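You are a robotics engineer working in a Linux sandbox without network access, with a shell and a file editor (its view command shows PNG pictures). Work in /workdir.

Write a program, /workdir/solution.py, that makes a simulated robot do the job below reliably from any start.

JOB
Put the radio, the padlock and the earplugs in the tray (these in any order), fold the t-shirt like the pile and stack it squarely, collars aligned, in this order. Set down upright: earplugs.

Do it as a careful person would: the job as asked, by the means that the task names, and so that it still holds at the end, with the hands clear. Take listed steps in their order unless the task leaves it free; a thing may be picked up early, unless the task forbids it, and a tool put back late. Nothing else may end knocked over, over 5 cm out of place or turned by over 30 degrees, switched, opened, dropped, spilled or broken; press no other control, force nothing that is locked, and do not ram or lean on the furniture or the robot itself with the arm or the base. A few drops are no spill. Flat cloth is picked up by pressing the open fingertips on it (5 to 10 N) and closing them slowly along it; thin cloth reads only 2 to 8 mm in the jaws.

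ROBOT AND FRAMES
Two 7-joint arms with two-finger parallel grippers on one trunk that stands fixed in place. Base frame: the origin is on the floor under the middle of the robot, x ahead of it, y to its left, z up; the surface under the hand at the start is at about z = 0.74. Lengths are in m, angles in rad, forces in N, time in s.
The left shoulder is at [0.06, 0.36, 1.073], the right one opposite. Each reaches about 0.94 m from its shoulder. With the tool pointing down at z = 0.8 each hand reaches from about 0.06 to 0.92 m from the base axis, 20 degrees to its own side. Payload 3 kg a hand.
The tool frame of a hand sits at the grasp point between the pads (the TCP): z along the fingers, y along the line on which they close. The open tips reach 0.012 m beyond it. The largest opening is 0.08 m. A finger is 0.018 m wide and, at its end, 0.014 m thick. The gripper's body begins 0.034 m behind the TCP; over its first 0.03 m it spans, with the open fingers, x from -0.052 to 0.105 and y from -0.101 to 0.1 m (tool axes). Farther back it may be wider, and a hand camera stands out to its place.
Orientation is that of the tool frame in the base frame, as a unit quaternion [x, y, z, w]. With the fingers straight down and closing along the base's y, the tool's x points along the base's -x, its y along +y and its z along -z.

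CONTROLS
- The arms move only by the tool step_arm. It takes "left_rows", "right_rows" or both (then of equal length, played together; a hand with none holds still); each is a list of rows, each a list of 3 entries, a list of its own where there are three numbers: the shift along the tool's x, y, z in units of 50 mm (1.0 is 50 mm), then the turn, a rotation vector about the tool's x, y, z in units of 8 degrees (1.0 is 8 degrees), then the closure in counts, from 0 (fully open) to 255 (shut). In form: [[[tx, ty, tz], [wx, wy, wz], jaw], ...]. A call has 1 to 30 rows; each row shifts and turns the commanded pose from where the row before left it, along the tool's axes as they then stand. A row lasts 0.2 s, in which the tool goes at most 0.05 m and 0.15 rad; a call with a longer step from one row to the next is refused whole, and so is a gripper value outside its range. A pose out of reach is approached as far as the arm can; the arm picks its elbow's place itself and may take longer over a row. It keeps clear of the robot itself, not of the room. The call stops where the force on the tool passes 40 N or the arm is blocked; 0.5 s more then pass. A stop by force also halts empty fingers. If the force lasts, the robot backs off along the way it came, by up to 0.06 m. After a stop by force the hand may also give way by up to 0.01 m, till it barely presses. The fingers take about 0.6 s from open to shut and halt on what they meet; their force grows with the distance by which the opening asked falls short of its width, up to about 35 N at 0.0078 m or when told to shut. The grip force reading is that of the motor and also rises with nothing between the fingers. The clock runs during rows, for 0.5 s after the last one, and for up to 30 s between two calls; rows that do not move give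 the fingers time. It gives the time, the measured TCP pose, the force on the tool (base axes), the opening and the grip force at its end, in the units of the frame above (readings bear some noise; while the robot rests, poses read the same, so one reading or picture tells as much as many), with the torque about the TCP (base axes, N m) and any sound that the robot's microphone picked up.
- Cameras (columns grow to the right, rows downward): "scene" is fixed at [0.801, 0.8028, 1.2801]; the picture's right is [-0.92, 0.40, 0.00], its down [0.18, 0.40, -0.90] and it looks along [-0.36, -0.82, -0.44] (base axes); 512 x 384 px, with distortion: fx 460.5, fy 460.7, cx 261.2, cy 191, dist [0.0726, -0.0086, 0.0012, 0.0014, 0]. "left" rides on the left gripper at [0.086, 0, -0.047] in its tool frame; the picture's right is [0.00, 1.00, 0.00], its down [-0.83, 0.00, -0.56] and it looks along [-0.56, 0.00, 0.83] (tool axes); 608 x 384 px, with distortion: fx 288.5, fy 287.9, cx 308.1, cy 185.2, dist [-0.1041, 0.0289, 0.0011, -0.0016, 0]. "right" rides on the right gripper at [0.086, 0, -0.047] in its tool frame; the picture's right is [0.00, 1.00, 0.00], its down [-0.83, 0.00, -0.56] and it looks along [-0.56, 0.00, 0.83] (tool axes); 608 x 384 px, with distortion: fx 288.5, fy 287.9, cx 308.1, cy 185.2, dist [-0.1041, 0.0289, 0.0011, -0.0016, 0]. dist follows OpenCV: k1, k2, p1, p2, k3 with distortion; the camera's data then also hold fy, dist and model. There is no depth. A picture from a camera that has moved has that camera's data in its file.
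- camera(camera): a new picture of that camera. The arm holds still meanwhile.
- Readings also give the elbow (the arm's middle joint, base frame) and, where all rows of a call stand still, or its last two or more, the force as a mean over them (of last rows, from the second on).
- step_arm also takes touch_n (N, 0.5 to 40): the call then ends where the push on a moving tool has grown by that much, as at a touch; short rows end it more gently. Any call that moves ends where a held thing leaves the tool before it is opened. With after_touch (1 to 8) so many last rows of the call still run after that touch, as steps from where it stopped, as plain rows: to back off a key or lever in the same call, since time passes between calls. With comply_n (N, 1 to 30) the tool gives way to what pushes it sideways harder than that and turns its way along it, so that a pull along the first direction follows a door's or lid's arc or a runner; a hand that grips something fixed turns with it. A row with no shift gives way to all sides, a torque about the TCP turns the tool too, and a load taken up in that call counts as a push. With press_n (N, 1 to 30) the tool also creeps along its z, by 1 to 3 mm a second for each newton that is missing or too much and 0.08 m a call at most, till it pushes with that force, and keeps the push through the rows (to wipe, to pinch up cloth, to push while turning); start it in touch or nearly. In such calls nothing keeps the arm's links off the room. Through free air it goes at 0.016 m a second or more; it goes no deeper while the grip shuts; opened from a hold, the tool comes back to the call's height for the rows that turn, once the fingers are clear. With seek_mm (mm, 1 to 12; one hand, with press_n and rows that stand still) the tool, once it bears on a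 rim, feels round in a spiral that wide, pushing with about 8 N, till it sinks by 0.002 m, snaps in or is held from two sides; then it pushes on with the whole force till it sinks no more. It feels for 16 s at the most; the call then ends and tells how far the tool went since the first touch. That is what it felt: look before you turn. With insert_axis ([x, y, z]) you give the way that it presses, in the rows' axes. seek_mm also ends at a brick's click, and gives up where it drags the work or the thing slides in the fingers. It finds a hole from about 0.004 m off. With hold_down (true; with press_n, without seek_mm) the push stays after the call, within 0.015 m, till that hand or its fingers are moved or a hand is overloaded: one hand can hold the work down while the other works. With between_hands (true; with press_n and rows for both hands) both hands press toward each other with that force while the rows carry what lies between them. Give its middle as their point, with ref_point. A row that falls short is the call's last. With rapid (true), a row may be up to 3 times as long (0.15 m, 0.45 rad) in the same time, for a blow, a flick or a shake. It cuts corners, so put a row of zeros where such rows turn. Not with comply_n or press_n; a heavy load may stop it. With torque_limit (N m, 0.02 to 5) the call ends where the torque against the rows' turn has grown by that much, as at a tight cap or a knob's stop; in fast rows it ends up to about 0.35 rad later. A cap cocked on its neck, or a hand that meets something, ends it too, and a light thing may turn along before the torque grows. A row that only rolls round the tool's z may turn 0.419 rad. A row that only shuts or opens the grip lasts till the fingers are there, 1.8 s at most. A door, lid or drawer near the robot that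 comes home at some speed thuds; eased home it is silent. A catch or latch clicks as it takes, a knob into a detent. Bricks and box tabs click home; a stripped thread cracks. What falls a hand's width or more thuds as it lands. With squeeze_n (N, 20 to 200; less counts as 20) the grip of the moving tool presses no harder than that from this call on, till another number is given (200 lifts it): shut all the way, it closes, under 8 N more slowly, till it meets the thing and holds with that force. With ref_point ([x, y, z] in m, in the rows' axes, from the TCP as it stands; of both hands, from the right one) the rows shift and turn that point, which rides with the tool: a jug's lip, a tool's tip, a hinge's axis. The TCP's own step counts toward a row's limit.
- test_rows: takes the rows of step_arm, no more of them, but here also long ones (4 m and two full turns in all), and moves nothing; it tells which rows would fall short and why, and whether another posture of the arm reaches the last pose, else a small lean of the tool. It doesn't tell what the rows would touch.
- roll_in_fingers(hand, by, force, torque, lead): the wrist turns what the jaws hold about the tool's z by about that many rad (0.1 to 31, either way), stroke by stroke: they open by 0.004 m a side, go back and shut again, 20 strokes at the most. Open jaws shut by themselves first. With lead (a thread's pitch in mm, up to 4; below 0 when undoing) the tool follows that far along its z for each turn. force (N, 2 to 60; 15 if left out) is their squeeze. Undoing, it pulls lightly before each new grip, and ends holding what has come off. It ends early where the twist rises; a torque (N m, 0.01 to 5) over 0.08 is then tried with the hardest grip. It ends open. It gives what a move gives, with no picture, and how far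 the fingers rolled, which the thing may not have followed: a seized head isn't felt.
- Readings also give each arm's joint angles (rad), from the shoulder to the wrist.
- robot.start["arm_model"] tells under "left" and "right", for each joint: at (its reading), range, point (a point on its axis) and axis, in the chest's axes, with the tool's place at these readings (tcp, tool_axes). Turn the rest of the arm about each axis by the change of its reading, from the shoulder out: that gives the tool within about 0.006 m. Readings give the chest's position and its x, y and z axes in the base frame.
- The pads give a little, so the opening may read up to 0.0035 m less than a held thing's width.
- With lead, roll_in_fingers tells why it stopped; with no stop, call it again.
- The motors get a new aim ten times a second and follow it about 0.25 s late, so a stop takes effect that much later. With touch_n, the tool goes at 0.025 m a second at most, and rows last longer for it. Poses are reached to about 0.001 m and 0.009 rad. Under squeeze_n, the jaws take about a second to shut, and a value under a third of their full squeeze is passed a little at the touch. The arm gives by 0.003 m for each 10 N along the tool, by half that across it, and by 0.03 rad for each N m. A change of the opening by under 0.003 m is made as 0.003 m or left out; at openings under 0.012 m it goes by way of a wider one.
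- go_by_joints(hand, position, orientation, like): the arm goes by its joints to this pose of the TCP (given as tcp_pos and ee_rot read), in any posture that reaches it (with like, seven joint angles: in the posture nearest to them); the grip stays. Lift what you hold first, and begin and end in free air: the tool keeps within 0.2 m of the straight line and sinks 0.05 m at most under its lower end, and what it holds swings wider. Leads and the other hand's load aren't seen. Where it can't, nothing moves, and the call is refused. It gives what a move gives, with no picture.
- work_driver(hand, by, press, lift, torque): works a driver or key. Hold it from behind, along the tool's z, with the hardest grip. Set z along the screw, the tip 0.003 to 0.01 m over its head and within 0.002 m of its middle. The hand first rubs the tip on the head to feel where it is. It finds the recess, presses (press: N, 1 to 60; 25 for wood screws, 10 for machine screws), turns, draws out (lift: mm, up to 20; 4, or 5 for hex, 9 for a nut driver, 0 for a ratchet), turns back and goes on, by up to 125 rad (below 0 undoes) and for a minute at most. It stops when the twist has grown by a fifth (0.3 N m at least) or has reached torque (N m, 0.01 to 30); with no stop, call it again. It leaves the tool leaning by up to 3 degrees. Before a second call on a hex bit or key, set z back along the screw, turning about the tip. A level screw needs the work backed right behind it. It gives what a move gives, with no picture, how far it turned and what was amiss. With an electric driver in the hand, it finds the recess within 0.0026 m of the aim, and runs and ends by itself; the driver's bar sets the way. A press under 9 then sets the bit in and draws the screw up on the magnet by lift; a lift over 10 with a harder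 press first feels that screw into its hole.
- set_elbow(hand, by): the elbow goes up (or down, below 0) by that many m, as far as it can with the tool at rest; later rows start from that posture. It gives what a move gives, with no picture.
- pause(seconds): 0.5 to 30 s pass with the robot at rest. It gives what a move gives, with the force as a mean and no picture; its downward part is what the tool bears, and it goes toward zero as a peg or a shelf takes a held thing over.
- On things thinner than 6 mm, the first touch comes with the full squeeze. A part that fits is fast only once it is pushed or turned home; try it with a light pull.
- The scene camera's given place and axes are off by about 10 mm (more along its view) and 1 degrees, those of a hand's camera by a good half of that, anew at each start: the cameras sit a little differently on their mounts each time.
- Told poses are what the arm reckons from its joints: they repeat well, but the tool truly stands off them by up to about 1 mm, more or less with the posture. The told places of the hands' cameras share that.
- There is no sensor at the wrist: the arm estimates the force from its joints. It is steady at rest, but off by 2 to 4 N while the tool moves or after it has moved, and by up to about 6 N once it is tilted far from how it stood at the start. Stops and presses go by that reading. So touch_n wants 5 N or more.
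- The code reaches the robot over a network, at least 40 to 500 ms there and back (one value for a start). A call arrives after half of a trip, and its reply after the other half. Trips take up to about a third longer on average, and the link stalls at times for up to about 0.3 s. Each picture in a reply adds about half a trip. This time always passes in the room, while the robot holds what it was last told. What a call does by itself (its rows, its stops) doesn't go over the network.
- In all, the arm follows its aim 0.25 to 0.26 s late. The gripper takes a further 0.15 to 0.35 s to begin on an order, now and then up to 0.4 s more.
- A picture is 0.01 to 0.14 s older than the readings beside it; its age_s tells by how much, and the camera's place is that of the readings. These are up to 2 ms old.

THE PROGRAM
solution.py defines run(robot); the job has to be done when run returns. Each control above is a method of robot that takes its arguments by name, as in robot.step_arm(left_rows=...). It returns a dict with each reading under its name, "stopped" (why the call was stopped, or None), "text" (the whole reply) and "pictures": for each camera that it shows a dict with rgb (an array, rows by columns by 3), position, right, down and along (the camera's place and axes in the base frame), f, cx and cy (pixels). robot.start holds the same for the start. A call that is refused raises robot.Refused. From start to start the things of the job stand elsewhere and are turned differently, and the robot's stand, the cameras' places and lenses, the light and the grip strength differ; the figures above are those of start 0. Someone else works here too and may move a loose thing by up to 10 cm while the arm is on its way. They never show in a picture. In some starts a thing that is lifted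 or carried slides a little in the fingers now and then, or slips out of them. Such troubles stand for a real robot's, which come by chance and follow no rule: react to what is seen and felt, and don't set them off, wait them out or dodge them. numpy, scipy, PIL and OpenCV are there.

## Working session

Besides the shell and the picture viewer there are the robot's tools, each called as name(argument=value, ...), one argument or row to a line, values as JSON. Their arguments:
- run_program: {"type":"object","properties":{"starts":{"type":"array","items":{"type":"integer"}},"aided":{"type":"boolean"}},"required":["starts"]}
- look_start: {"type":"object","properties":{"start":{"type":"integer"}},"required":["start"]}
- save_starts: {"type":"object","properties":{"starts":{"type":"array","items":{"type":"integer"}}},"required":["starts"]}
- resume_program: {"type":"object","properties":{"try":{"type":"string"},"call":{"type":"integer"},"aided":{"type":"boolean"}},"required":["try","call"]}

Start 0 reads:
clock: 0.0
left_tcp_pos: [0.4778, 0.0821, 1.0155]
left_ee_rot: [0.0, 1.0, 0.0, 0.0]
left_contact_force: [0.0, 0.0, 0.0]
left_moment: [0.0, 0.0, 0.0]
left_finger_gap: 0.08
left_grip_force: 0.1
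left_joint angles: [0.461, -0.07, 0.126, 2.302, 0.01, 0.908, 0.578]
left_elbow: [0.109, 0.324, 1.3941]
right_tcp_pos: [0.4518, -0.2957, 1.0513]
right_ee_rot: [-0.001, 1.0, 0.0, 0.0]
right_contact_force: [0.0, 0.0, 0.0]
right_moment: [0.0, 0.0, 0.0]
right_finger_gap: 0.08
right_grip_force: 0.1
right_joint angles: [0.08, -0.44, 0.079, 2.574, 0.04, 1.007, 0.129]
right_elbow: [-0.0011, -0.3581, 1.3939]
chest position: [-0.0, 0.0001, 1.0729]
chest axes: [[1.0, 0.0004, 0.0], [-0.0004, 1.0, 0.0], [0.0, 0.0, 1.0]]
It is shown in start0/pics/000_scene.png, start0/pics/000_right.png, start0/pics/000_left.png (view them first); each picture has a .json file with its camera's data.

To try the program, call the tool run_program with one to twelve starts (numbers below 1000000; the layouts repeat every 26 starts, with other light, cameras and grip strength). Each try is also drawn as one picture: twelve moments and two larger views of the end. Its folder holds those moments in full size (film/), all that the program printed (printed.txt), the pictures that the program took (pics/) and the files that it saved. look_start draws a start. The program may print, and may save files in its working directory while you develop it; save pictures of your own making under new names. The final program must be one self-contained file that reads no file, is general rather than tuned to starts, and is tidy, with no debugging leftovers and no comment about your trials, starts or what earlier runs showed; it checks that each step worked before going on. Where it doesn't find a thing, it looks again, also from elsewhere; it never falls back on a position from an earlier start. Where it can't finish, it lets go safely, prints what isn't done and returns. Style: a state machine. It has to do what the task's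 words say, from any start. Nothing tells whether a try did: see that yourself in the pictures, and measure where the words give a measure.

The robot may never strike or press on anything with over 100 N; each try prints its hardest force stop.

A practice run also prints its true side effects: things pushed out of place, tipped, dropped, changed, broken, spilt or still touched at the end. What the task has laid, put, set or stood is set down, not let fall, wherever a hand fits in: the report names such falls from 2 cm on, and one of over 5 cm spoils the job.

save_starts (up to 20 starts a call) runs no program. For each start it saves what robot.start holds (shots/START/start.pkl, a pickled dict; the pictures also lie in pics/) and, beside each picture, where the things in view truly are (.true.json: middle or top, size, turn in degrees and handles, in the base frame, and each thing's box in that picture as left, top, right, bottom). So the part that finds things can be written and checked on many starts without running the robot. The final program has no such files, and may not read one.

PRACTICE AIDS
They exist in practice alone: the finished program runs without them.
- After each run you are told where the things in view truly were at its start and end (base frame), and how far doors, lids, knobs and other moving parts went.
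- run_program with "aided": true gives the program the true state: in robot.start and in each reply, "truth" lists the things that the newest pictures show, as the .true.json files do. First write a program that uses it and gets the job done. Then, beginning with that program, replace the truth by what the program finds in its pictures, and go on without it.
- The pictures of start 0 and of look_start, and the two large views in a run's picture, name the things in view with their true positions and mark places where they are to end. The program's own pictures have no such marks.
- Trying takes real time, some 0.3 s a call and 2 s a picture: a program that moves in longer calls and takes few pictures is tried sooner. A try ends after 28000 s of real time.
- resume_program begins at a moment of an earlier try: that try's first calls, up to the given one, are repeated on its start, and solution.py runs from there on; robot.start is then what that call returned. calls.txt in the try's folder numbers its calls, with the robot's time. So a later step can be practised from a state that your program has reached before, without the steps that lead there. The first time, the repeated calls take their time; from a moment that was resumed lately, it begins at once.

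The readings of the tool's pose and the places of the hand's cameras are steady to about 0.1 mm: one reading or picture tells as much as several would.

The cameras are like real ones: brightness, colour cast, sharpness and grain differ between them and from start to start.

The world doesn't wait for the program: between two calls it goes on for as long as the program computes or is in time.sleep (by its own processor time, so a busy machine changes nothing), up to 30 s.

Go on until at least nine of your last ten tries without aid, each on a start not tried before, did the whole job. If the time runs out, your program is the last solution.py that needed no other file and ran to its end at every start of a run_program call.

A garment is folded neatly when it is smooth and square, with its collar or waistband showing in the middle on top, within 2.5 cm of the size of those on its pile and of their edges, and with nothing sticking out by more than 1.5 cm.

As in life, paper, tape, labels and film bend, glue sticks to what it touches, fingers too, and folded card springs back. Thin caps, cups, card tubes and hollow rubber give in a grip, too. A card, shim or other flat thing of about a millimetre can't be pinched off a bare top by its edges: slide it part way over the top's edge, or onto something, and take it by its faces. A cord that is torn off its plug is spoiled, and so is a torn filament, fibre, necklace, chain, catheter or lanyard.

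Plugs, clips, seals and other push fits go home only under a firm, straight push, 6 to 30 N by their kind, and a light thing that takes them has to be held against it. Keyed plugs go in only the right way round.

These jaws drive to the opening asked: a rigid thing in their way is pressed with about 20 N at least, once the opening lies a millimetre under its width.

```bash
cd /workdir; ls -laR . | head -50; cat start0/pics/*.json; nproc; free -g; python3 -V; pip list 2>/dev/null
```

```text
.:
total 16
drwxr-xr-x  4 agent agent 4096 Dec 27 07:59 .
drwxr-xr-x 22 root  root  4096 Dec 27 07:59 ..
drwxr-xr-x  2 agent agent 4096 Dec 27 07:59 pics
drwxr-xr-x  3 agent agent 4096 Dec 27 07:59 start0

./pics:
total 8
drwxr-xr-x 2 agent agent 4096 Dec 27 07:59 .
drwxr-xr-x 4 agent agent 4096 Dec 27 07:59 ..

./start0:
total 12
drwxr-xr-x 3 agent agent 4096 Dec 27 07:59 .
drwxr-xr-x 4 agent agent 4096 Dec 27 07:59 ..
drwxr-xr-x 2 agent agent 4096 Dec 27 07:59 pics

./start0/pics:
total 772
drwxr-xr-x 2 agent agent   4096 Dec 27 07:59 .
drwxr-xr-x 3 agent agent   4096 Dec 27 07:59 ..
-rw-r--r-- 1 agent agent    272 Jan  1  1970 000_left.json
-rw-r--r-- 1 agent agent 249221 Jan  1  1970 000_left.png
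-rw-r--r-- 1 agent agent    275 Jan  1  1970 000_right.json
-rw-r--r-- 1 agent agent 288133 Jan  1  1970 000_right.png
-rw-r--r-- 1 agent agent    275 Jan  1  1970 000_scene.json
-rw-r--r-- 1 agent agent 226902 Jan  1  1970 000_scene.png
{"position": [0.3916, 0.0813, 1.0636], "right": [-0.0015, 1.0, 0.001], "down": [0.8273, 0.0007, 0.5619], "along": [0.5619, 0.0016, -0.8273], "f": 288.5, "cx": 308.1, "cy": 185.2, "fy": 287.9, "dist": [-0.1041, 0.0289, 0.0011, -0.0016, 0], "model": "radial", "age_s": 0.02}{"position": [0.3656, -0.2952, 1.1001], "right": [-0.0026, 1.0, 0.0004], "down": [0.8275, 0.0019, 0.5614], "along": [0.5615, 0.0017, -0.8275], "f": 288.5, "cx": 308.1, "cy": 185.2, "fy": 287.9, "dist": [-0.1041, 0.0289, 0.0011, -0.0016, 0], "model": "radial", "age_s": 0.045}{"position": [0.801, 0.8028, 1.2801], "right": [-0.9159, 0.4014, 0.0], "down": [0.1752, 0.3997, -0.8998], "along": [-0.3611, -0.8241, -0.4364], "f": 460.5, "cx": 261.2, "cy": 191.0, "fy": 460.7, "dist": [0.0726, -0.0086, 0.0012, 0.0014, 0], "model": "radial", "age_s": 0.061}2
               total        used        free      shared  buff/cache   available
Mem:               3           0           3           0           0           3
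Swap:              0           0           0
Python 3.13.15
```

View /workdir/start0/pics/000_scene.png

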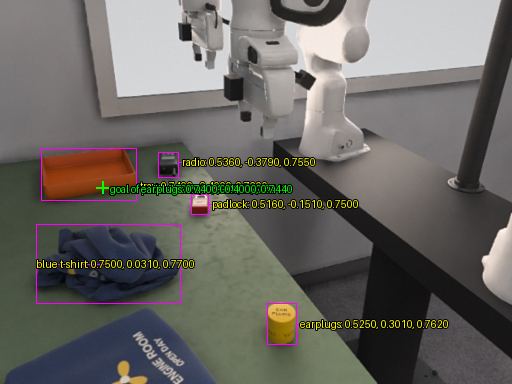

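View /workdir/start0/pics/000_left.png

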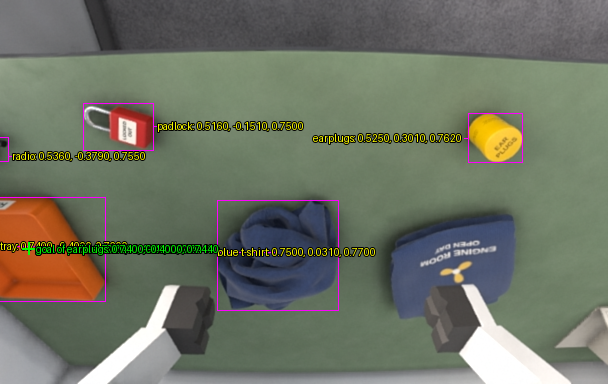

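View /workdir/start0/pics/000_right.png

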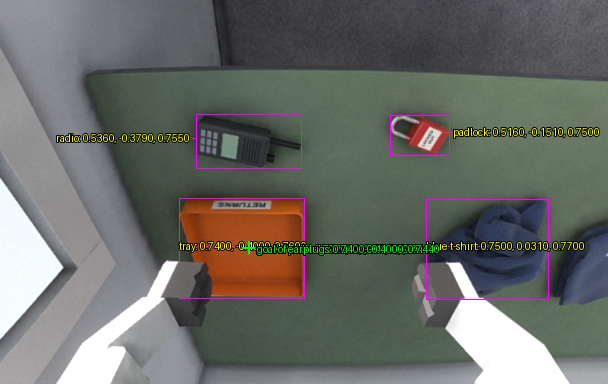

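save_starts(
  starts=[0,1,2,3,4,5,6,7,8,9,10,11,12,13,14,15,16,17,18,19],
)

```text
shots/0: start.pkl, pics/000_scene.true.json, pics/000_right.true.json, pics/000_left.true.json
shots/1: start.pkl, pics/000_scene.true.json, pics/000_right.true.json, pics/000_left.true.json
shots/2: start.pkl, pics/000_scene.true.json, pics/000_right.true.json, pics/000_left.true.json
shots/3: start.pkl, pics/000_scene.true.json, pics/000_right.true.json, pics/000_left.true.json
shots/4: start.pkl, pics/000_scene.true.json, pics/000_right.true.json, pics/000_left.true.json
shots/5: start.pkl, pics/000_scene.true.json, pics/000_right.true.json, pics/000_left.true.json
shots/6: start.pkl, pics/000_scene.true.json, pics/000_right.true.json, pics/000_left.true.json
shots/7: start.pkl, pics/000_scene.true.json, pics/000_right.true.json, pics/000_left.true.json
shots/8: start.pkl, pics/000_scene.true.json, pics/000_right.true.json, pics/000_left.true.json
shots/9: start.pkl, pics/000_scene.true.json, pics/000_right.true.json, pics/000_left.true.json
shots/10: start.pkl, pics/000_scene.true.json, pics/000_right.true.json, pics/000_left.true.json
shots/11: start.pkl, pics/000_scene.true.json, pics/000_right.true.json, pics/000_left.true.json
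shots/12: start.pkl, pics/000_scene.true.json, pics/000_right.true.json, pics/000_left.true.json
shots/13: start.pkl, pics/000_scene.true.json, pics/000_right.true.json, pics/000_left.true.json
shots/14: start.pkl, pics/000_scene.true.json, pics/000_right.true.json, pics/000_left.true.json
shots/15: start.pkl, pics/000_scene.true.json, pics/000_right.true.json, pics/000_left.true.json
shots/16: start.pkl, pics/000_scene.true.json, pics/000_right.true.json, pics/000_left.true.json
shots/17: start.pkl, pics/000_scene.true.json, pics/000_right.true.json, pics/000_left.true.json
shots/18: start.pkl, pics/000_scene.true.json, pics/000_right.true.json, pics/000_left.true.json
shots/19: start.pkl, pics/000_scene.true.json, pics/000_right.true.json, pics/000_left.true.json
```

save_starts(
  starts=[20,21,22,23,24,25,26,27,28,29,30,31,32,33,34,35,36,37,38,39],
)

```text
shots/20: start.pkl, pics/000_scene.true.json, pics/000_right.true.json, pics/000_left.true.json
shots/21: start.pkl, pics/000_scene.true.json, pics/000_right.true.json, pics/000_left.true.json
shots/22: start.pkl, pics/000_scene.true.json, pics/000_right.true.json, pics/000_left.true.json
shots/23: start.pkl, pics/000_scene.true.json, pics/000_right.true.json, pics/000_left.true.json
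shots/24: start.pkl, pics/000_scene.true.json, pics/000_right.true.json, pics/000_left.true.json
shots/25: start.pkl, pics/000_scene.true.json, pics/000_right.true.json, pics/000_left.true.json
shots/26: start.pkl, pics/000_scene.true.json, pics/000_right.true.json, pics/000_left.true.json
shots/27: start.pkl, pics/000_scene.true.json, pics/000_right.true.json, pics/000_left.true.json
shots/28: start.pkl, pics/000_scene.true.json, pics/000_right.true.json, pics/000_left.true.json
shots/29: start.pkl, pics/000_scene.true.json, pics/000_right.true.json, pics/000_left.true.json
shots/30: start.pkl, pics/000_scene.true.json, pics/000_right.true.json, pics/000_left.true.json
shots/31: start.pkl, pics/000_scene.true.json, pics/000_right.true.json, pics/000_left.true.json
shots/32: start.pkl, pics/000_scene.true.json, pics/000_right.true.json, pics/000_left.true.json
shots/33: start.pkl, pics/000_scene.true.json, pics/000_right.true.json, pics/000_left.true.json
shots/34: start.pkl, pics/000_scene.true.json, pics/000_right.true.json, pics/000_left.true.json
shots/35: start.pkl, pics/000_scene.true.json, pics/000_right.true.json, pics/000_left.true.json
shots/36: start.pkl, pics/000_scene.true.json, pics/000_right.true.json, pics/000_left.true.json
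shots/37: start.pkl, pics/000_scene.true.json, pics/000_right.true.json, pics/000_left.true.json
shots/38: start.pkl, pics/000_scene.true.json, pics/000_right.true.json, pics/000_left.true.json
shots/39: start.pkl, pics/000_scene.true.json, pics/000_right.true.json, pics/000_left.true.json
```

```bash
cd /workdir; mkdir -p tmp; cat > tmp/mont.py <<'E'
import sys,cv2,numpy as np
def mont(files,out,cols=3,scale=1.0,labels=None):
    ims=[]
    for i,f in enumerate(files):
        im=cv2.imread(f) if isinstance(f,str) else f.copy()
        if scale!=1: im=cv2.resize(im,None,fx=scale,fy=scale,interpolation=cv2.INTER_AREA if scale<1 else cv2.INTER_CUBIC)
        lab=labels[i] if labels else (f[-34:] if isinstance(f,str) else str(i))
        cv2.putText(im,str(lab),(3,14),cv2.FONT_HERSHEY_SIMPLEX,0.45,(0,0,0),3)
        cv2.putText(im,str(lab),(3,14),cv2.FONT_HERSHEY_SIMPLEX,0.45,(0,255,255),1)
        ims.append(im)
    h=max(i.shape[0] for i in ims);w=max(i.shape[1] for i in ims)
    rows=(len(ims)+cols-1)//cols
    M=np.zeros((rows*h,cols*w,3),np.uint8)
    for i,im in enumerate(ims):
        if im.ndim==2: im=cv2.cvtColor(im,cv2.COLOR_GRAY2BGR)
        M[(i//cols)*h:(i//cols)*h+im.shape[0],(i%cols)*w:(i%cols)*w+im.shape[1]]=im
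    cv2.imwrite(out,M)
if __name__=='__main__':
    mont(sys.argv[4:],sys.argv[1],int(sys.argv[2]),float(sys.argv[3]))
E
python3 tmp/mont.py tmp/a.png 3 0.9 $(for i in 1 2 3 4 5; do echo shots/$i/pics/000_scene.png shots/$i/pics/000_right.png shots/$i/pics/000_left.png; done)
python3 - <<'E'
import json,pickle
for i in range(40):
    T={}
    for c in ['scene','left','right']:
        for t in json.load(open(f'shots/{i}/pics/000_{c}.true.json'))['things']: T[t['name']]=t
    d=pickle.load(open(f'shots/{i}/start.pkl','rb'))
    s=f'{i} '
    for n,t in T.items():
        if n=='shirt tray': continue
        s+=f"{n}{t.get('centre',t.get('top'))[:2]}"+(f"y{t['yaw']:.0f}" if 'yaw' in t else f"open{t.get('lies_open')}")+' '
    print(s, d['chest position'], d['pictures']['scene']['position'])
E
```

```text
0 radio[0.536, -0.379]y-14 padlock[0.516, -0.151]y160 earplugs[0.525, 0.301]y152 blue t-shirt[0.75, 0.031]open0.18 tray[0.74, -0.4]y-90  [-0.0, 0.0001, 1.0729] [0.801  0.8028 1.2801]
1 radio[0.486, -0.376]y-168 padlock[0.588, -0.174]y-59 earplugs[0.466, 0.152]y-84 blue t-shirt[0.709, -0.026]open0.17 tray[0.69, -0.45]y-90 folded blue t-shirt[0.661, 0.295]y-101  [-0.0, 0.0001, 1.0731] [0.8454 0.6991 1.1262]
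2 radio[0.503, -0.216]y-70 padlock[0.439, -0.355]y-92 earplugs[0.474, 0.27]y-19 blue t-shirt[0.631, 0.039]open0.18 tray[0.69, -0.4]y-90 folded blue t-shirt[0.697, 0.445]y-108  [-0.0003, 0.0001, 1.0729] [0.535  0.844  1.2344]
3 radio[0.468, -0.342]y10 padlock[0.548, -0.109]y139 earplugs[0.391, 0.427]y59 blue t-shirt[0.594, 0.023]open0.17 folded blue t-shirt[0.633, 0.437]y-80 tray[0.64, -0.4]y-90  [-0.0001, -0.0002, 1.0731] [0.0295 0.8812 1.2142]
4 radio[0.594, -0.074]y-19 padlock[0.661, -0.209]y-31 earplugs[0.738, 0.217]y-121 blue t-shirt[0.722, 0.061]open0.18 folded blue t-shirt[0.76, 0.45]y-67 tray[0.74, -0.4]y-90  [0.0, -0.0001, 1.0729] [0.4337 0.7425 1.2027]
5 radio[0.604, -0.161]y-174 padlock[0.498, -0.034]y49 earplugs[0.555, 0.22]y3 blue t-shirt[0.723, 0.127]open0.18 folded blue t-shirt[0.686, 0.529]y-74 tray[0.69, -0.35]y-90  [-0.0001, -0.0, 1.0728] [0.3164 0.7425 1.1994]
6 radio[0.5, -0.138]y-142 padlock[0.534, 0.016]y-123 earplugs[0.525, 0.23]y-81 blue t-shirt[0.649, 0.078]open0.18 tray[0.69, -0.35]y-90 folded blue t-shirt[0.788, 0.414]y-67  [0.0, -0.0, 1.0731] [0.0749 0.6618 1.2121]
7 radio[0.529, 0.037]y14 padlock[0.51, -0.205]y-68 earplugs[0.557, 0.245]y102 blue t-shirt[0.701, 0.034]open0.18 tray[0.69, -0.35]y-90 folded blue t-shirt[0.666, 0.448]y-78  [-0.0, -0.0001, 1.0731] [0.338  0.793  1.1457]
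8 radio[0.657, -0.236]y-119 padlock[0.571, -0.345]y58 earplugs[0.588, 0.127]y14 blue t-shirt[0.723, -0.021]open0.18 folded blue t-shirt[0.76, 0.405]y-92 tray[0.74, -0.45]y-90  [-0.0001, 0.0001, 1.0731] [1.0278 0.5437 1.2936]
9 radio[0.457, -0.486]y-180 padlock[0.575, -0.361]y135 earplugs[0.562, -0.021]y49 blue t-shirt[0.667, -0.166]open0.18 folded blue t-shirt[0.694, 0.225]y-95  [-0.0001, 0.0001, 1.073] [0.7703 0.952  1.1829]
10 radio[0.607, -0.102]y-107 padlock[0.467, -0.02]y37 earplugs[0.511, 0.24]y106 blue t-shirt[0.609, 0.081]open0.18 tray[0.69, -0.35]y-90 folded blue t-shirt[0.627, 0.469]y-105  [0.0001, -0.0001, 1.0729] [0.1863 1.044  1.4269]
11 radio[0.449, -0.315]y145 padlock[0.592, -0.073]y120 earplugs[0.505, 0.356]y114 blue t-shirt[0.714, 0.084]open0.18 folded blue t-shirt[0.768, 0.4]y-86 tray[0.69, -0.35]y-90  [-0.0, -0.0002, 1.0731] [0.7181 0.9096 1.0827]
12 radio[0.348, -0.288]y147 padlock[0.351, -0.09]y116 earplugs[0.404, 0.324]y-136 blue t-shirt[0.484, 0.048]open0.18 tray[0.54, -0.4]y-90 folded blue t-shirt[0.61, 0.471]y-90  [-0.0001, 0.0001, 1.0731] [0.1766 0.8459 1.2111]
13 radio[0.455, -0.338]y-168 padlock[0.661, -0.111]y171 earplugs[0.478, 0.183]y115 blue t-shirt[0.653, 0.145]open0.18 tray[0.69, -0.35]y-90 folded blue t-shirt[0.585, 0.47]y-83  [0.0002, -0.0001, 1.0731] [0.1327 0.6972 1.1507]
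14 radio[0.491, -0.381]y120 padlock[0.533, -0.142]y52 earplugs[0.508, 0.223]y171 blue t-shirt[0.686, 0.159]open0.18 tray[0.69, -0.35]y-90  [0.0, -0.0, 1.0731] [0.3613 0.7364 1.2835]
15 radio[0.596, -0.127]y64 padlock[0.528, 0.115]y-110 earplugs[0.512, 0.26]y-104 blue t-shirt[0.753, 0.137]open0.18 tray[0.619, -0.356]y-160 folded blue t-shirt[0.784, 0.476]y-87  [-0.0002, 0.0, 1.0729] [0.1291 0.6692 1.2764]
16 radio[0.528, -0.133]y105 padlock[0.462, -0.437]y-53 earplugs[0.489, 0.101]y-145 blue t-shirt[0.658, 0.071]open0.18 tray[0.64, -0.4]y-90  [0.0, 0.0001, 1.0731] [0.8353 0.6023 1.232 ]
17 radio[0.432, -0.154]y-79 padlock[0.358, -0.267]y28 earplugs[0.323, 0.426]y114 blue t-shirt[0.528, 0.002]open0.18 tray[0.54, -0.4]y-90 folded blue t-shirt[0.539, 0.471]y-88  [0.0001, -0.0001, 1.073] [0.9077 1.1838 1.3122]
18 radio[0.598, -0.402]y125 padlock[0.564, -0.186]y-123 earplugs[0.564, 0.015]y-81 blue t-shirt[0.707, -0.076]open0.18 folded blue t-shirt[0.825, 0.324]y-114  [-0.0, -0.0001, 1.073] [1.062  0.9125 1.1601]
19 radio[0.583, -0.29]y11 padlock[0.719, -0.164]y-28 earplugs[0.602, 0.357]y65 blue t-shirt[0.759, 0.129]open0.18  [-0.0001, 0.0001, 1.0729] [1.0436 0.7803 1.2467]
20 radio[0.488, -0.524]y-125 padlock[0.461, -0.162]y41 earplugs[0.456, 0.154]y17 blue t-shirt[0.647, -0.019]open0.18 folded blue t-shirt[0.646, 0.308]y-96 tray[0.69, -0.45]y-90  [0.0001, -0.0001, 1.0728] [0.7101 0.7264 1.1168]
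21 radio[0.691, 0.108]y-125 padlock[0.626, 0.294]y-163 earplugs[0.373, 0.595]y36 blue t-shirt[0.607, 0.508]open0.17 folded blue t-shirt[0.31, 0.825]y-15  [0.0001, 0.0001, 1.073] [0.387  1.2177 1.1663]
22 radio[0.422, -0.382]y-107 padlock[0.47, -0.137]y53 earplugs[0.512, 0.279]y-117 blue t-shirt[0.688, 0.041]open0.18 tray[0.64, -0.35]y-90  [-0.0001, 0.0001, 1.0731] [0.2964 0.815  1.2676]
23 radio[0.529, -0.473]y171 padlock[0.513, -0.255]y-119 earplugs[0.503, -0.081]y-6 blue t-shirt[0.723, -0.01]open0.18 tray[0.69, -0.5]y-90  [-0.0, -0.0002, 1.073] [0.6356 0.8996 1.2563]
24 radio[0.596, -0.226]y128 padlock[0.495, -0.341]y-108 earplugs[0.444, 0.352]y117 blue t-shirt[0.737, 0.002]open0.18 tray[0.69, -0.45]y-90 folded blue t-shirt[0.699, 0.409]y-100  [-0.0, -0.0002, 1.073] [0.0884 0.8307 1.1998]
25 radio[0.39, -0.657]y128 padlock[0.405, -0.271]y-4 earplugs[0.382, 0.122]y103 blue t-shirt[0.569, -0.146]open0.18 tray[0.59, -0.55]y-90 folded blue t-shirt[0.542, 0.312]y-77  [-0.0001, -0.0, 1.0732] [0.4506 1.0122 1.4342]
26 radio[0.536, -0.379]y-14 padlock[0.516, -0.152]y160 earplugs[0.525, 0.301]y152 blue t-shirt[0.75, 0.031]open0.18 folded blue t-shirt[0.793, 0.34]y-74 tray[0.74, -0.4]y-90  [-0.0, 0.0001, 1.0728] [0.0847 0.7318 1.205 ]
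27 radio[0.486, -0.376]y-168 padlock[0.588, -0.174]y-59 earplugs[0.466, 0.152]y-84 blue t-shirt[0.709, -0.026]open0.17 folded blue t-shirt[0.661, 0.295]y-101 tray[0.69, -0.45]y-90  [-0.0, -0.0002, 1.0729] [0.9644 0.64   1.1355]
28 radio[0.503, -0.216]y-70 padlock[0.439, -0.355]y-92 earplugs[0.474, 0.27]y-19 blue t-shirt[0.631, 0.039]open0.18 tray[0.69, -0.4]y-90 folded blue t-shirt[0.697, 0.445]y-108  [0.0002, -0.0, 1.0732] [0.7581 0.8309 1.1406]
29 radio[0.468, -0.342]y10 padlock[0.548, -0.109]y139 earplugs[0.392, 0.427]y59 blue t-shirt[0.594, 0.023]open0.17 folded blue t-shirt[0.634, 0.437]y-80 tray[0.64, -0.4]y-90  [0.0001, -0.0001, 1.0729] [0.1302 0.9067 1.258 ]
30 radio[0.594, -0.074]y-19 padlock[0.661, -0.209]y-31 earplugs[0.738, 0.217]y-121 blue t-shirt[0.722, 0.061]open0.18 tray[0.74, -0.4]y-90 folded blue t-shirt[0.76, 0.45]y-67  [0.0002, -0.0, 1.073] [0.9391 0.719  1.0611]
31 radio[0.604, -0.161]y-174 padlock[0.497, -0.034]y49 earplugs[0.555, 0.22]y3 blue t-shirt[0.723, 0.127]open0.18 tray[0.69, -0.35]y-90 folded blue t-shirt[0.686, 0.528]y-74  [0.0, 0.0001, 1.0729] [1.0627 0.5427 1.2829]
32 radio[0.5, -0.138]y-142 padlock[0.534, 0.016]y-123 earplugs[0.525, 0.23]y-81 blue t-shirt[0.649, 0.078]open0.18 tray[0.69, -0.35]y-90 folded blue t-shirt[0.788, 0.414]y-67  [-0.0001, -0.0002, 1.073] [0.6025 1.1526 1.1498]
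33 radio[0.529, 0.037]y14 padlock[0.51, -0.205]y-68 earplugs[0.557, 0.245]y102 blue t-shirt[0.701, 0.033]open0.18 tray[0.69, -0.35]y-90 folded blue t-shirt[0.667, 0.447]y-78  [-0.0001, 0.0001, 1.0732] [0.4046 0.7966 1.1743]
34 radio[0.657, -0.236]y-119 padlock[0.571, -0.345]y58 earplugs[0.588, 0.126]y14 blue t-shirt[0.723, -0.021]open0.18 folded blue t-shirt[0.761, 0.405]y-92 tray[0.74, -0.45]y-90  [-0.0, -0.0002, 1.073] [0.0295 0.9017 1.2833]
35 radio[0.457, -0.486]y-180 padlock[0.575, -0.361]y135 earplugs[0.562, -0.021]y49 blue t-shirt[0.667, -0.166]open0.18 folded blue t-shirt[0.685, 0.224]y-92  [0.0, 0.0001, 1.073] [1.0675 0.4524 1.1375]
36 radio[0.607, -0.102]y-107 padlock[0.467, -0.02]y37 earplugs[0.511, 0.24]y106 blue t-shirt[0.609, 0.081]open0.18 tray[0.69, -0.35]y-90 folded blue t-shirt[0.627, 0.469]y-105  [-0.0001, -0.0001, 1.073] [0.056  0.6863 1.2383]
37 radio[0.449, -0.315]y145 padlock[0.592, -0.073]y120 earplugs[0.505, 0.356]y114 blue t-shirt[0.714, 0.084]open0.18 tray[0.69, -0.35]y-90 folded blue t-shirt[0.768, 0.4]y-86  [-0.0, 0.0, 1.073] [0.9922 0.7895 1.1314]
38 radio[0.348, -0.288]y147 padlock[0.351, -0.09]y116 earplugs[0.404, 0.324]y-136 blue t-shirt[0.484, 0.048]open0.18 tray[0.54, -0.4]y-90 folded blue t-shirt[0.601, 0.466]y-88  [-0.0001, -0.0001, 1.0732] [0.1597 0.8557 1.1619]
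39 radio[0.455, -0.338]y-168 padlock[0.661, -0.112]y171 earplugs[0.478, 0.182]y115 blue t-shirt[0.653, 0.144]open0.18 tray[0.69, -0.35]y-90 folded blue t-shirt[0.597, 0.48]y-85  [-0.0, 0.0, 1.0732] [0.1695 0.6811 1.3044]
```

View /workdir/tmp/a.png

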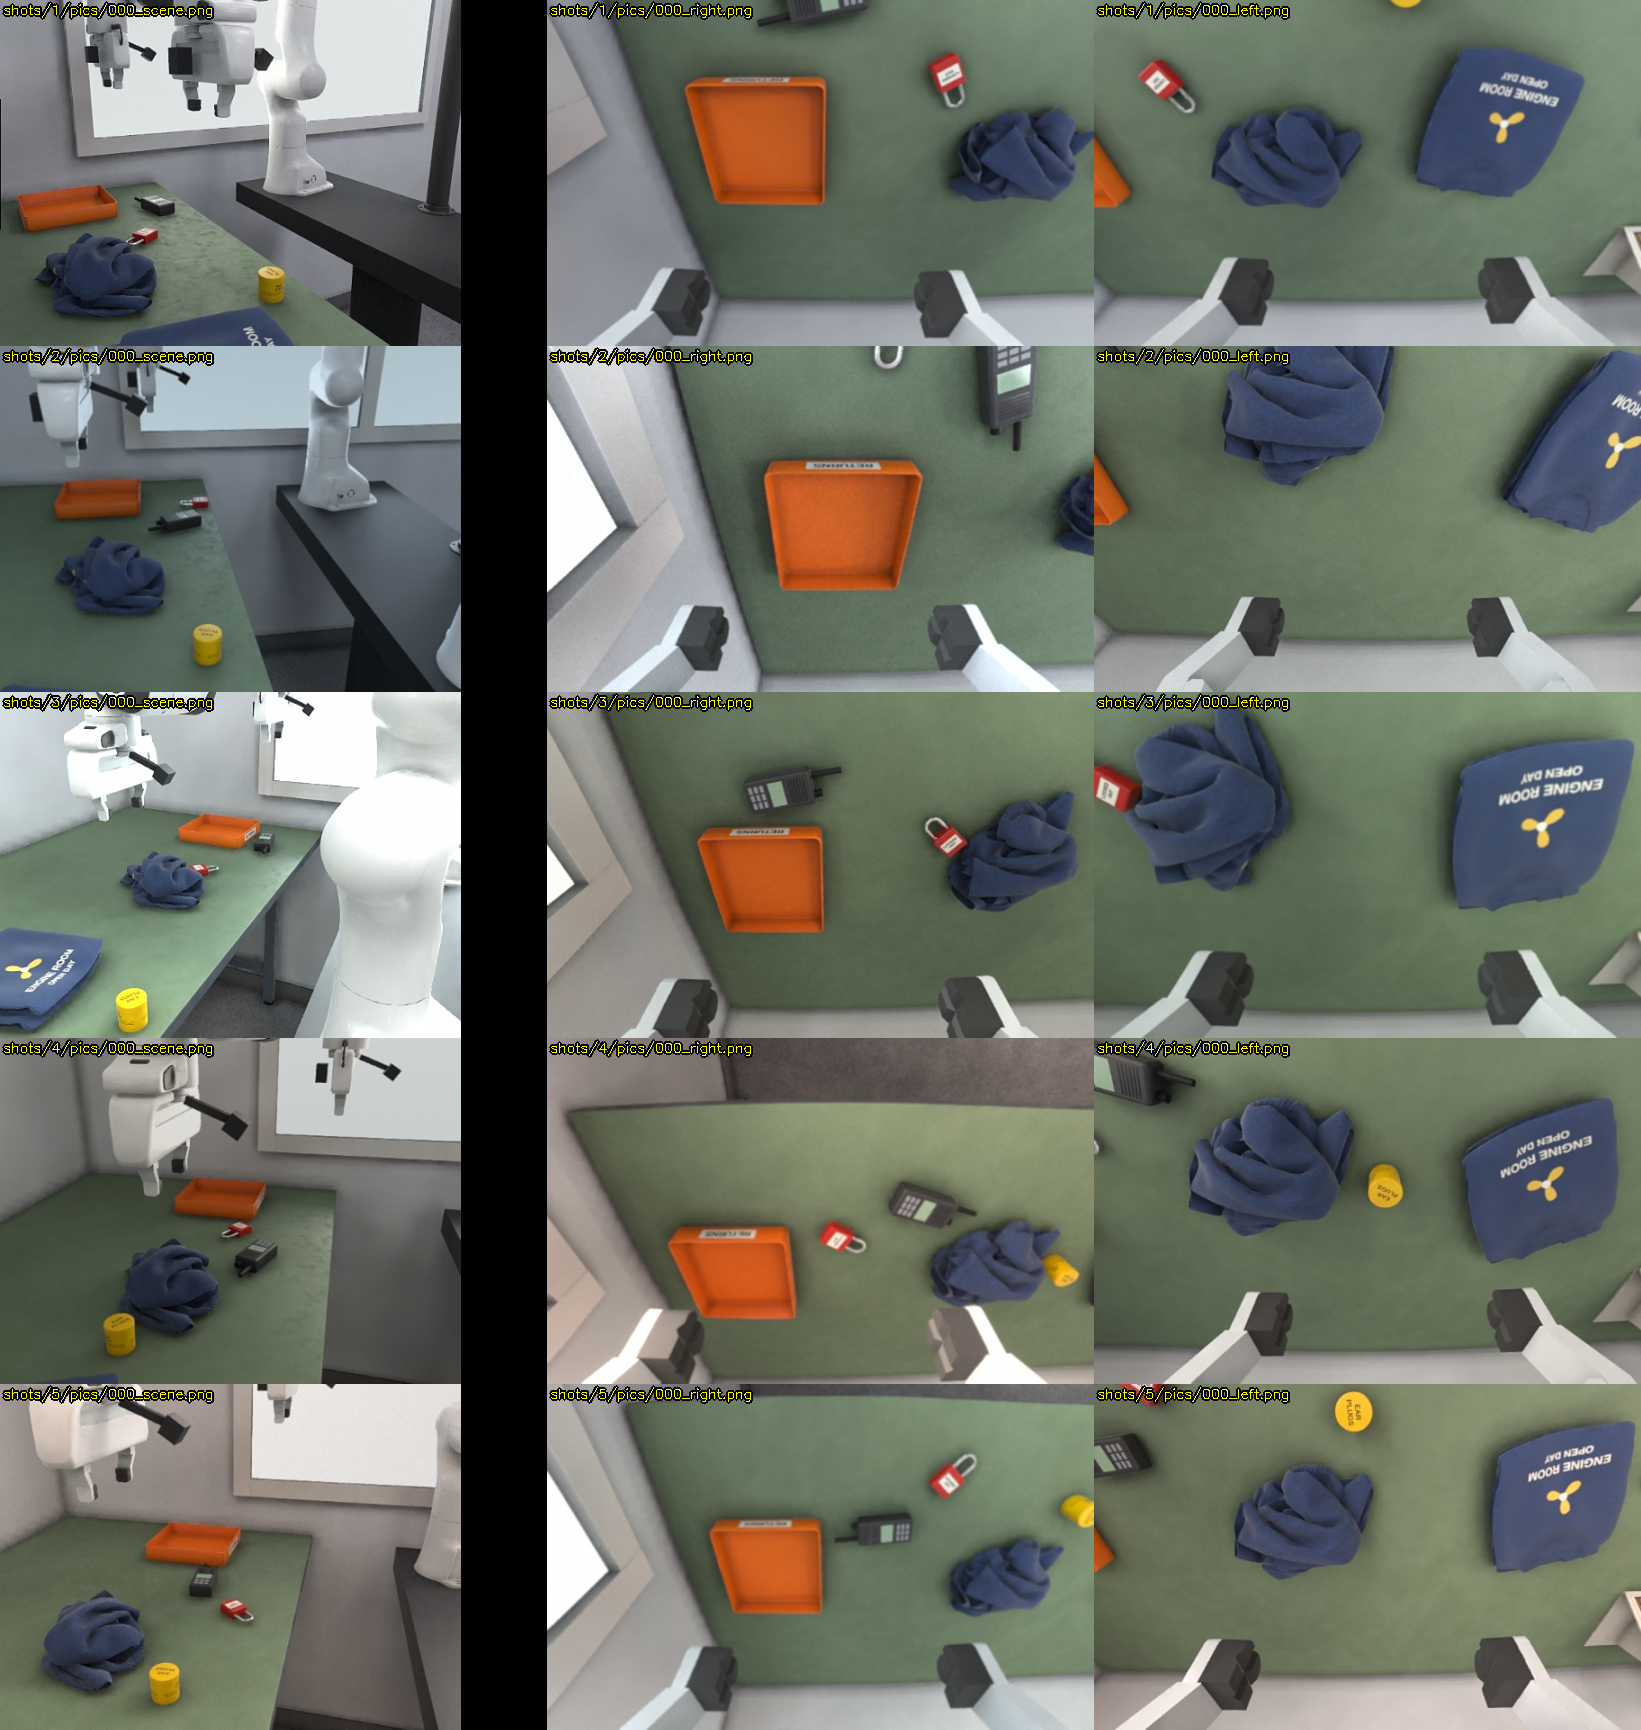

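```bash
cd /workdir; python3 tmp/mont.py tmp/a.png 4 0.75 $(for i in 6 7 8 9 10 11 12 13 14 15 16 17 18 19 20 21 22 23 24 25; do echo shots/$i/pics/000_left.png; done)
python3 - <<'E'
import json,pickle,numpy as np
for i in range(27):
    T={}
    for c in ['scene','left','right']:
        for t in json.load(open(f'shots/{i}/pics/000_{c}.true.json'))['things']: T[t['name']]=t
    t=T['blue t-shirt'];c=np.array(t['centre'])
    print(i,c,t['top_z'],[list(map(float,np.round((np.array(p)-c)[:2],3))) for p in t['own_corners']],np.round(np.array(t['neck'])-c,3))
    if i in(1,2,3,21): print(T.keys(),T.get('folded blue t-shirt'))
E
```

```text
0 [0.75  0.031 0.77 ] 0.828 [[-0.08, -0.01], [0.0, -0.03], [0.021, -0.084], [-0.085, 0.062]] [ 0.101  0.015 -0.021]
1 [ 0.709 -0.026  0.77 ] 0.828 [[-0.067, 0.046], [-0.021, -0.023], [-0.041, -0.076], [-0.022, 0.103]] [ 0.084 -0.057 -0.021]
dict_keys(['radio', 'shirt tray', 'padlock', 'earplugs', 'blue t-shirt', 'tray', 'folded blue t-shirt']) {'name': 'folded blue t-shirt', 'centre': [0.661, 0.295, 0.75], 'size': [0.215, 0.244, 0.021], 'yaw': -101.0, 'tilt': 0, 'foot_top_z': [0.738, 0.762]}
2 [0.631 0.039 0.77 ] 0.828 [[-0.078, 0.019], [-0.011, -0.029], [-0.011, -0.086], [-0.056, 0.088]] [ 0.1   -0.024 -0.021]
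dict_keys(['radio', 'shirt tray', 'padlock', 'earplugs', 'blue t-shirt', 'tray', 'folded blue t-shirt']) {'name': 'folded blue t-shirt', 'centre': [0.697, 0.445, 0.75], 'size': [0.215, 0.244, 0.021], 'yaw': -108.0, 'tilt': 0, 'foot_top_z': [0.738, 0.762]}
3 [0.594 0.023 0.77 ] 0.828 [[-0.079, -0.014], [0.002, -0.031], [0.026, -0.083], [-0.088, 0.057]] [ 0.1    0.02  -0.021]
dict_keys(['radio', 'shirt tray', 'padlock', 'earplugs', 'blue t-shirt', 'folded blue t-shirt', 'tray']) {'name': 'folded blue t-shirt', 'centre': [0.633, 0.437, 0.75], 'size': [0.215, 0.244, 0.021], 'yaw': -80.0, 'tilt': 0, 'foot_top_z': [0.738, 0.762]}
4 [0.722 0.061 0.77 ] 0.828 [[-0.075, 0.029], [-0.014, -0.028], [-0.021, -0.084], [-0.045, 0.094]] [ 0.096 -0.036 -0.021]
5 [0.723 0.127 0.77 ] 0.828 [[-0.075, 0.028], [-0.013, -0.027], [-0.019, -0.084], [-0.047, 0.094]] [ 0.097 -0.033 -0.021]
6 [0.649 0.078 0.77 ] 0.828 [[-0.079, 0.013], [-0.008, -0.029], [-0.003, -0.086], [-0.064, 0.083]] [ 0.101 -0.015 -0.021]
7 [0.701 0.034 0.77 ] 0.828 [[-0.081, 0.007], [-0.007, -0.03], [0.002, -0.087], [-0.07, 0.078]] [ 0.101 -0.008 -0.021]
8 [ 0.723 -0.021  0.77 ] 0.828 [[-0.078, 0.017], [-0.009, -0.028], [-0.007, -0.086], [-0.059, 0.087]] [ 0.1   -0.019 -0.021]
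9 [ 0.667 -0.166  0.77 ] 0.828 [[-0.066, 0.047], [-0.021, -0.022], [-0.042, -0.075], [-0.02, 0.103]] [ 0.083 -0.058 -0.021]
10 [0.609 0.081 0.77 ] 0.828 [[-0.075, 0.028], [-0.013, -0.027], [-0.019, -0.084], [-0.047, 0.094]] [ 0.097 -0.033 -0.021]
11 [0.714 0.084 0.77 ] 0.828 [[-0.081, 0.0], [-0.004, -0.031], [0.01, -0.086], [-0.077, 0.072]] [ 0.102  0.002 -0.021]
12 [0.484 0.048 0.77 ] 0.828 [[-0.077, 0.023], [-0.012, -0.028], [-0.014, -0.085], [-0.052, 0.091]] [ 0.099 -0.028 -0.021]
13 [0.653 0.145 0.77 ] 0.828 [[-0.081, 0.005], [-0.006, -0.031], [0.004, -0.087], [-0.072, 0.077]] [ 0.102 -0.006 -0.021]
14 [0.686 0.159 0.77 ] 0.828 [[-0.078, 0.016], [-0.01, -0.03], [-0.008, -0.087], [-0.059, 0.086]] [ 0.1   -0.02  -0.021]
15 [0.753 0.137 0.77 ] 0.828 [[-0.07, 0.039], [-0.018, -0.025], [-0.033, -0.08], [-0.031, 0.1]] [ 0.09  -0.049 -0.021]
16 [0.658 0.071 0.77 ] 0.828 [[-0.071, 0.037], [-0.017, -0.025], [-0.03, -0.081], [-0.034, 0.099]] [ 0.092 -0.045 -0.021]
17 [0.528 0.002 0.77 ] 0.828 [[-0.077, 0.021], [-0.011, -0.029], [-0.013, -0.086], [-0.054, 0.09]] [ 0.099 -0.026 -0.021]
18 [ 0.707 -0.076  0.77 ] 0.828 [[-0.079, 0.016], [-0.009, -0.029], [-0.006, -0.086], [-0.06, 0.086]] [ 0.101 -0.018 -0.021]
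19 [0.759 0.129 0.77 ] 0.828 [[-0.07, 0.039], [-0.017, -0.025], [-0.032, -0.08], [-0.032, 0.1]] [ 0.091 -0.047 -0.021]
20 [ 0.647 -0.019  0.77 ] 0.828 [[-0.079, -0.014], [0.002, -0.031], [0.025, -0.083], [-0.087, 0.058]] [ 0.101  0.019 -0.021]
21 [0.607 0.508 0.77 ] 0.828 [[-0.058, -0.057], [0.018, -0.025], [0.067, -0.055], [-0.105, -0.003]] [ 0.072  0.072 -0.02 ]
dict_keys(['radio', 'shirt tray', 'padlock', 'earplugs', 'blue t-shirt', 'folded blue t-shirt']) {'name': 'folded blue t-shirt', 'centre': [0.31, 0.825, 0.75], 'size': [0.215, 0.244, 0.021], 'yaw': -15.0, 'tilt': 0, 'foot_top_z': [0.738, 0.762]}
22 [0.688 0.041 0.77 ] 0.828 [[-0.081, 0.005], [-0.006, -0.03], [0.004, -0.086], [-0.072, 0.077]] [ 0.102 -0.005 -0.021]
23 [ 0.723 -0.01   0.77 ] 0.828 [[-0.076, 0.024], [-0.012, -0.028], [-0.016, -0.085], [-0.051, 0.092]] [ 0.098 -0.029 -0.021]
24 [0.737 0.002 0.77 ] 0.828 [[-0.08, -0.012], [0.001, -0.031], [0.023, -0.083], [-0.086, 0.06]] [ 0.101  0.017 -0.021]
25 [ 0.569 -0.146  0.77 ] 0.828 [[-0.081, 0.006], [-0.007, -0.031], [0.003, -0.087], [-0.07, 0.078]] [ 0.101 -0.007 -0.021]
26 [0.75  0.031 0.77 ] 0.828 [[-0.08, -0.01], [0.0, -0.031], [0.021, -0.084], [-0.085, 0.062]] [ 0.101  0.015 -0.021]
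```

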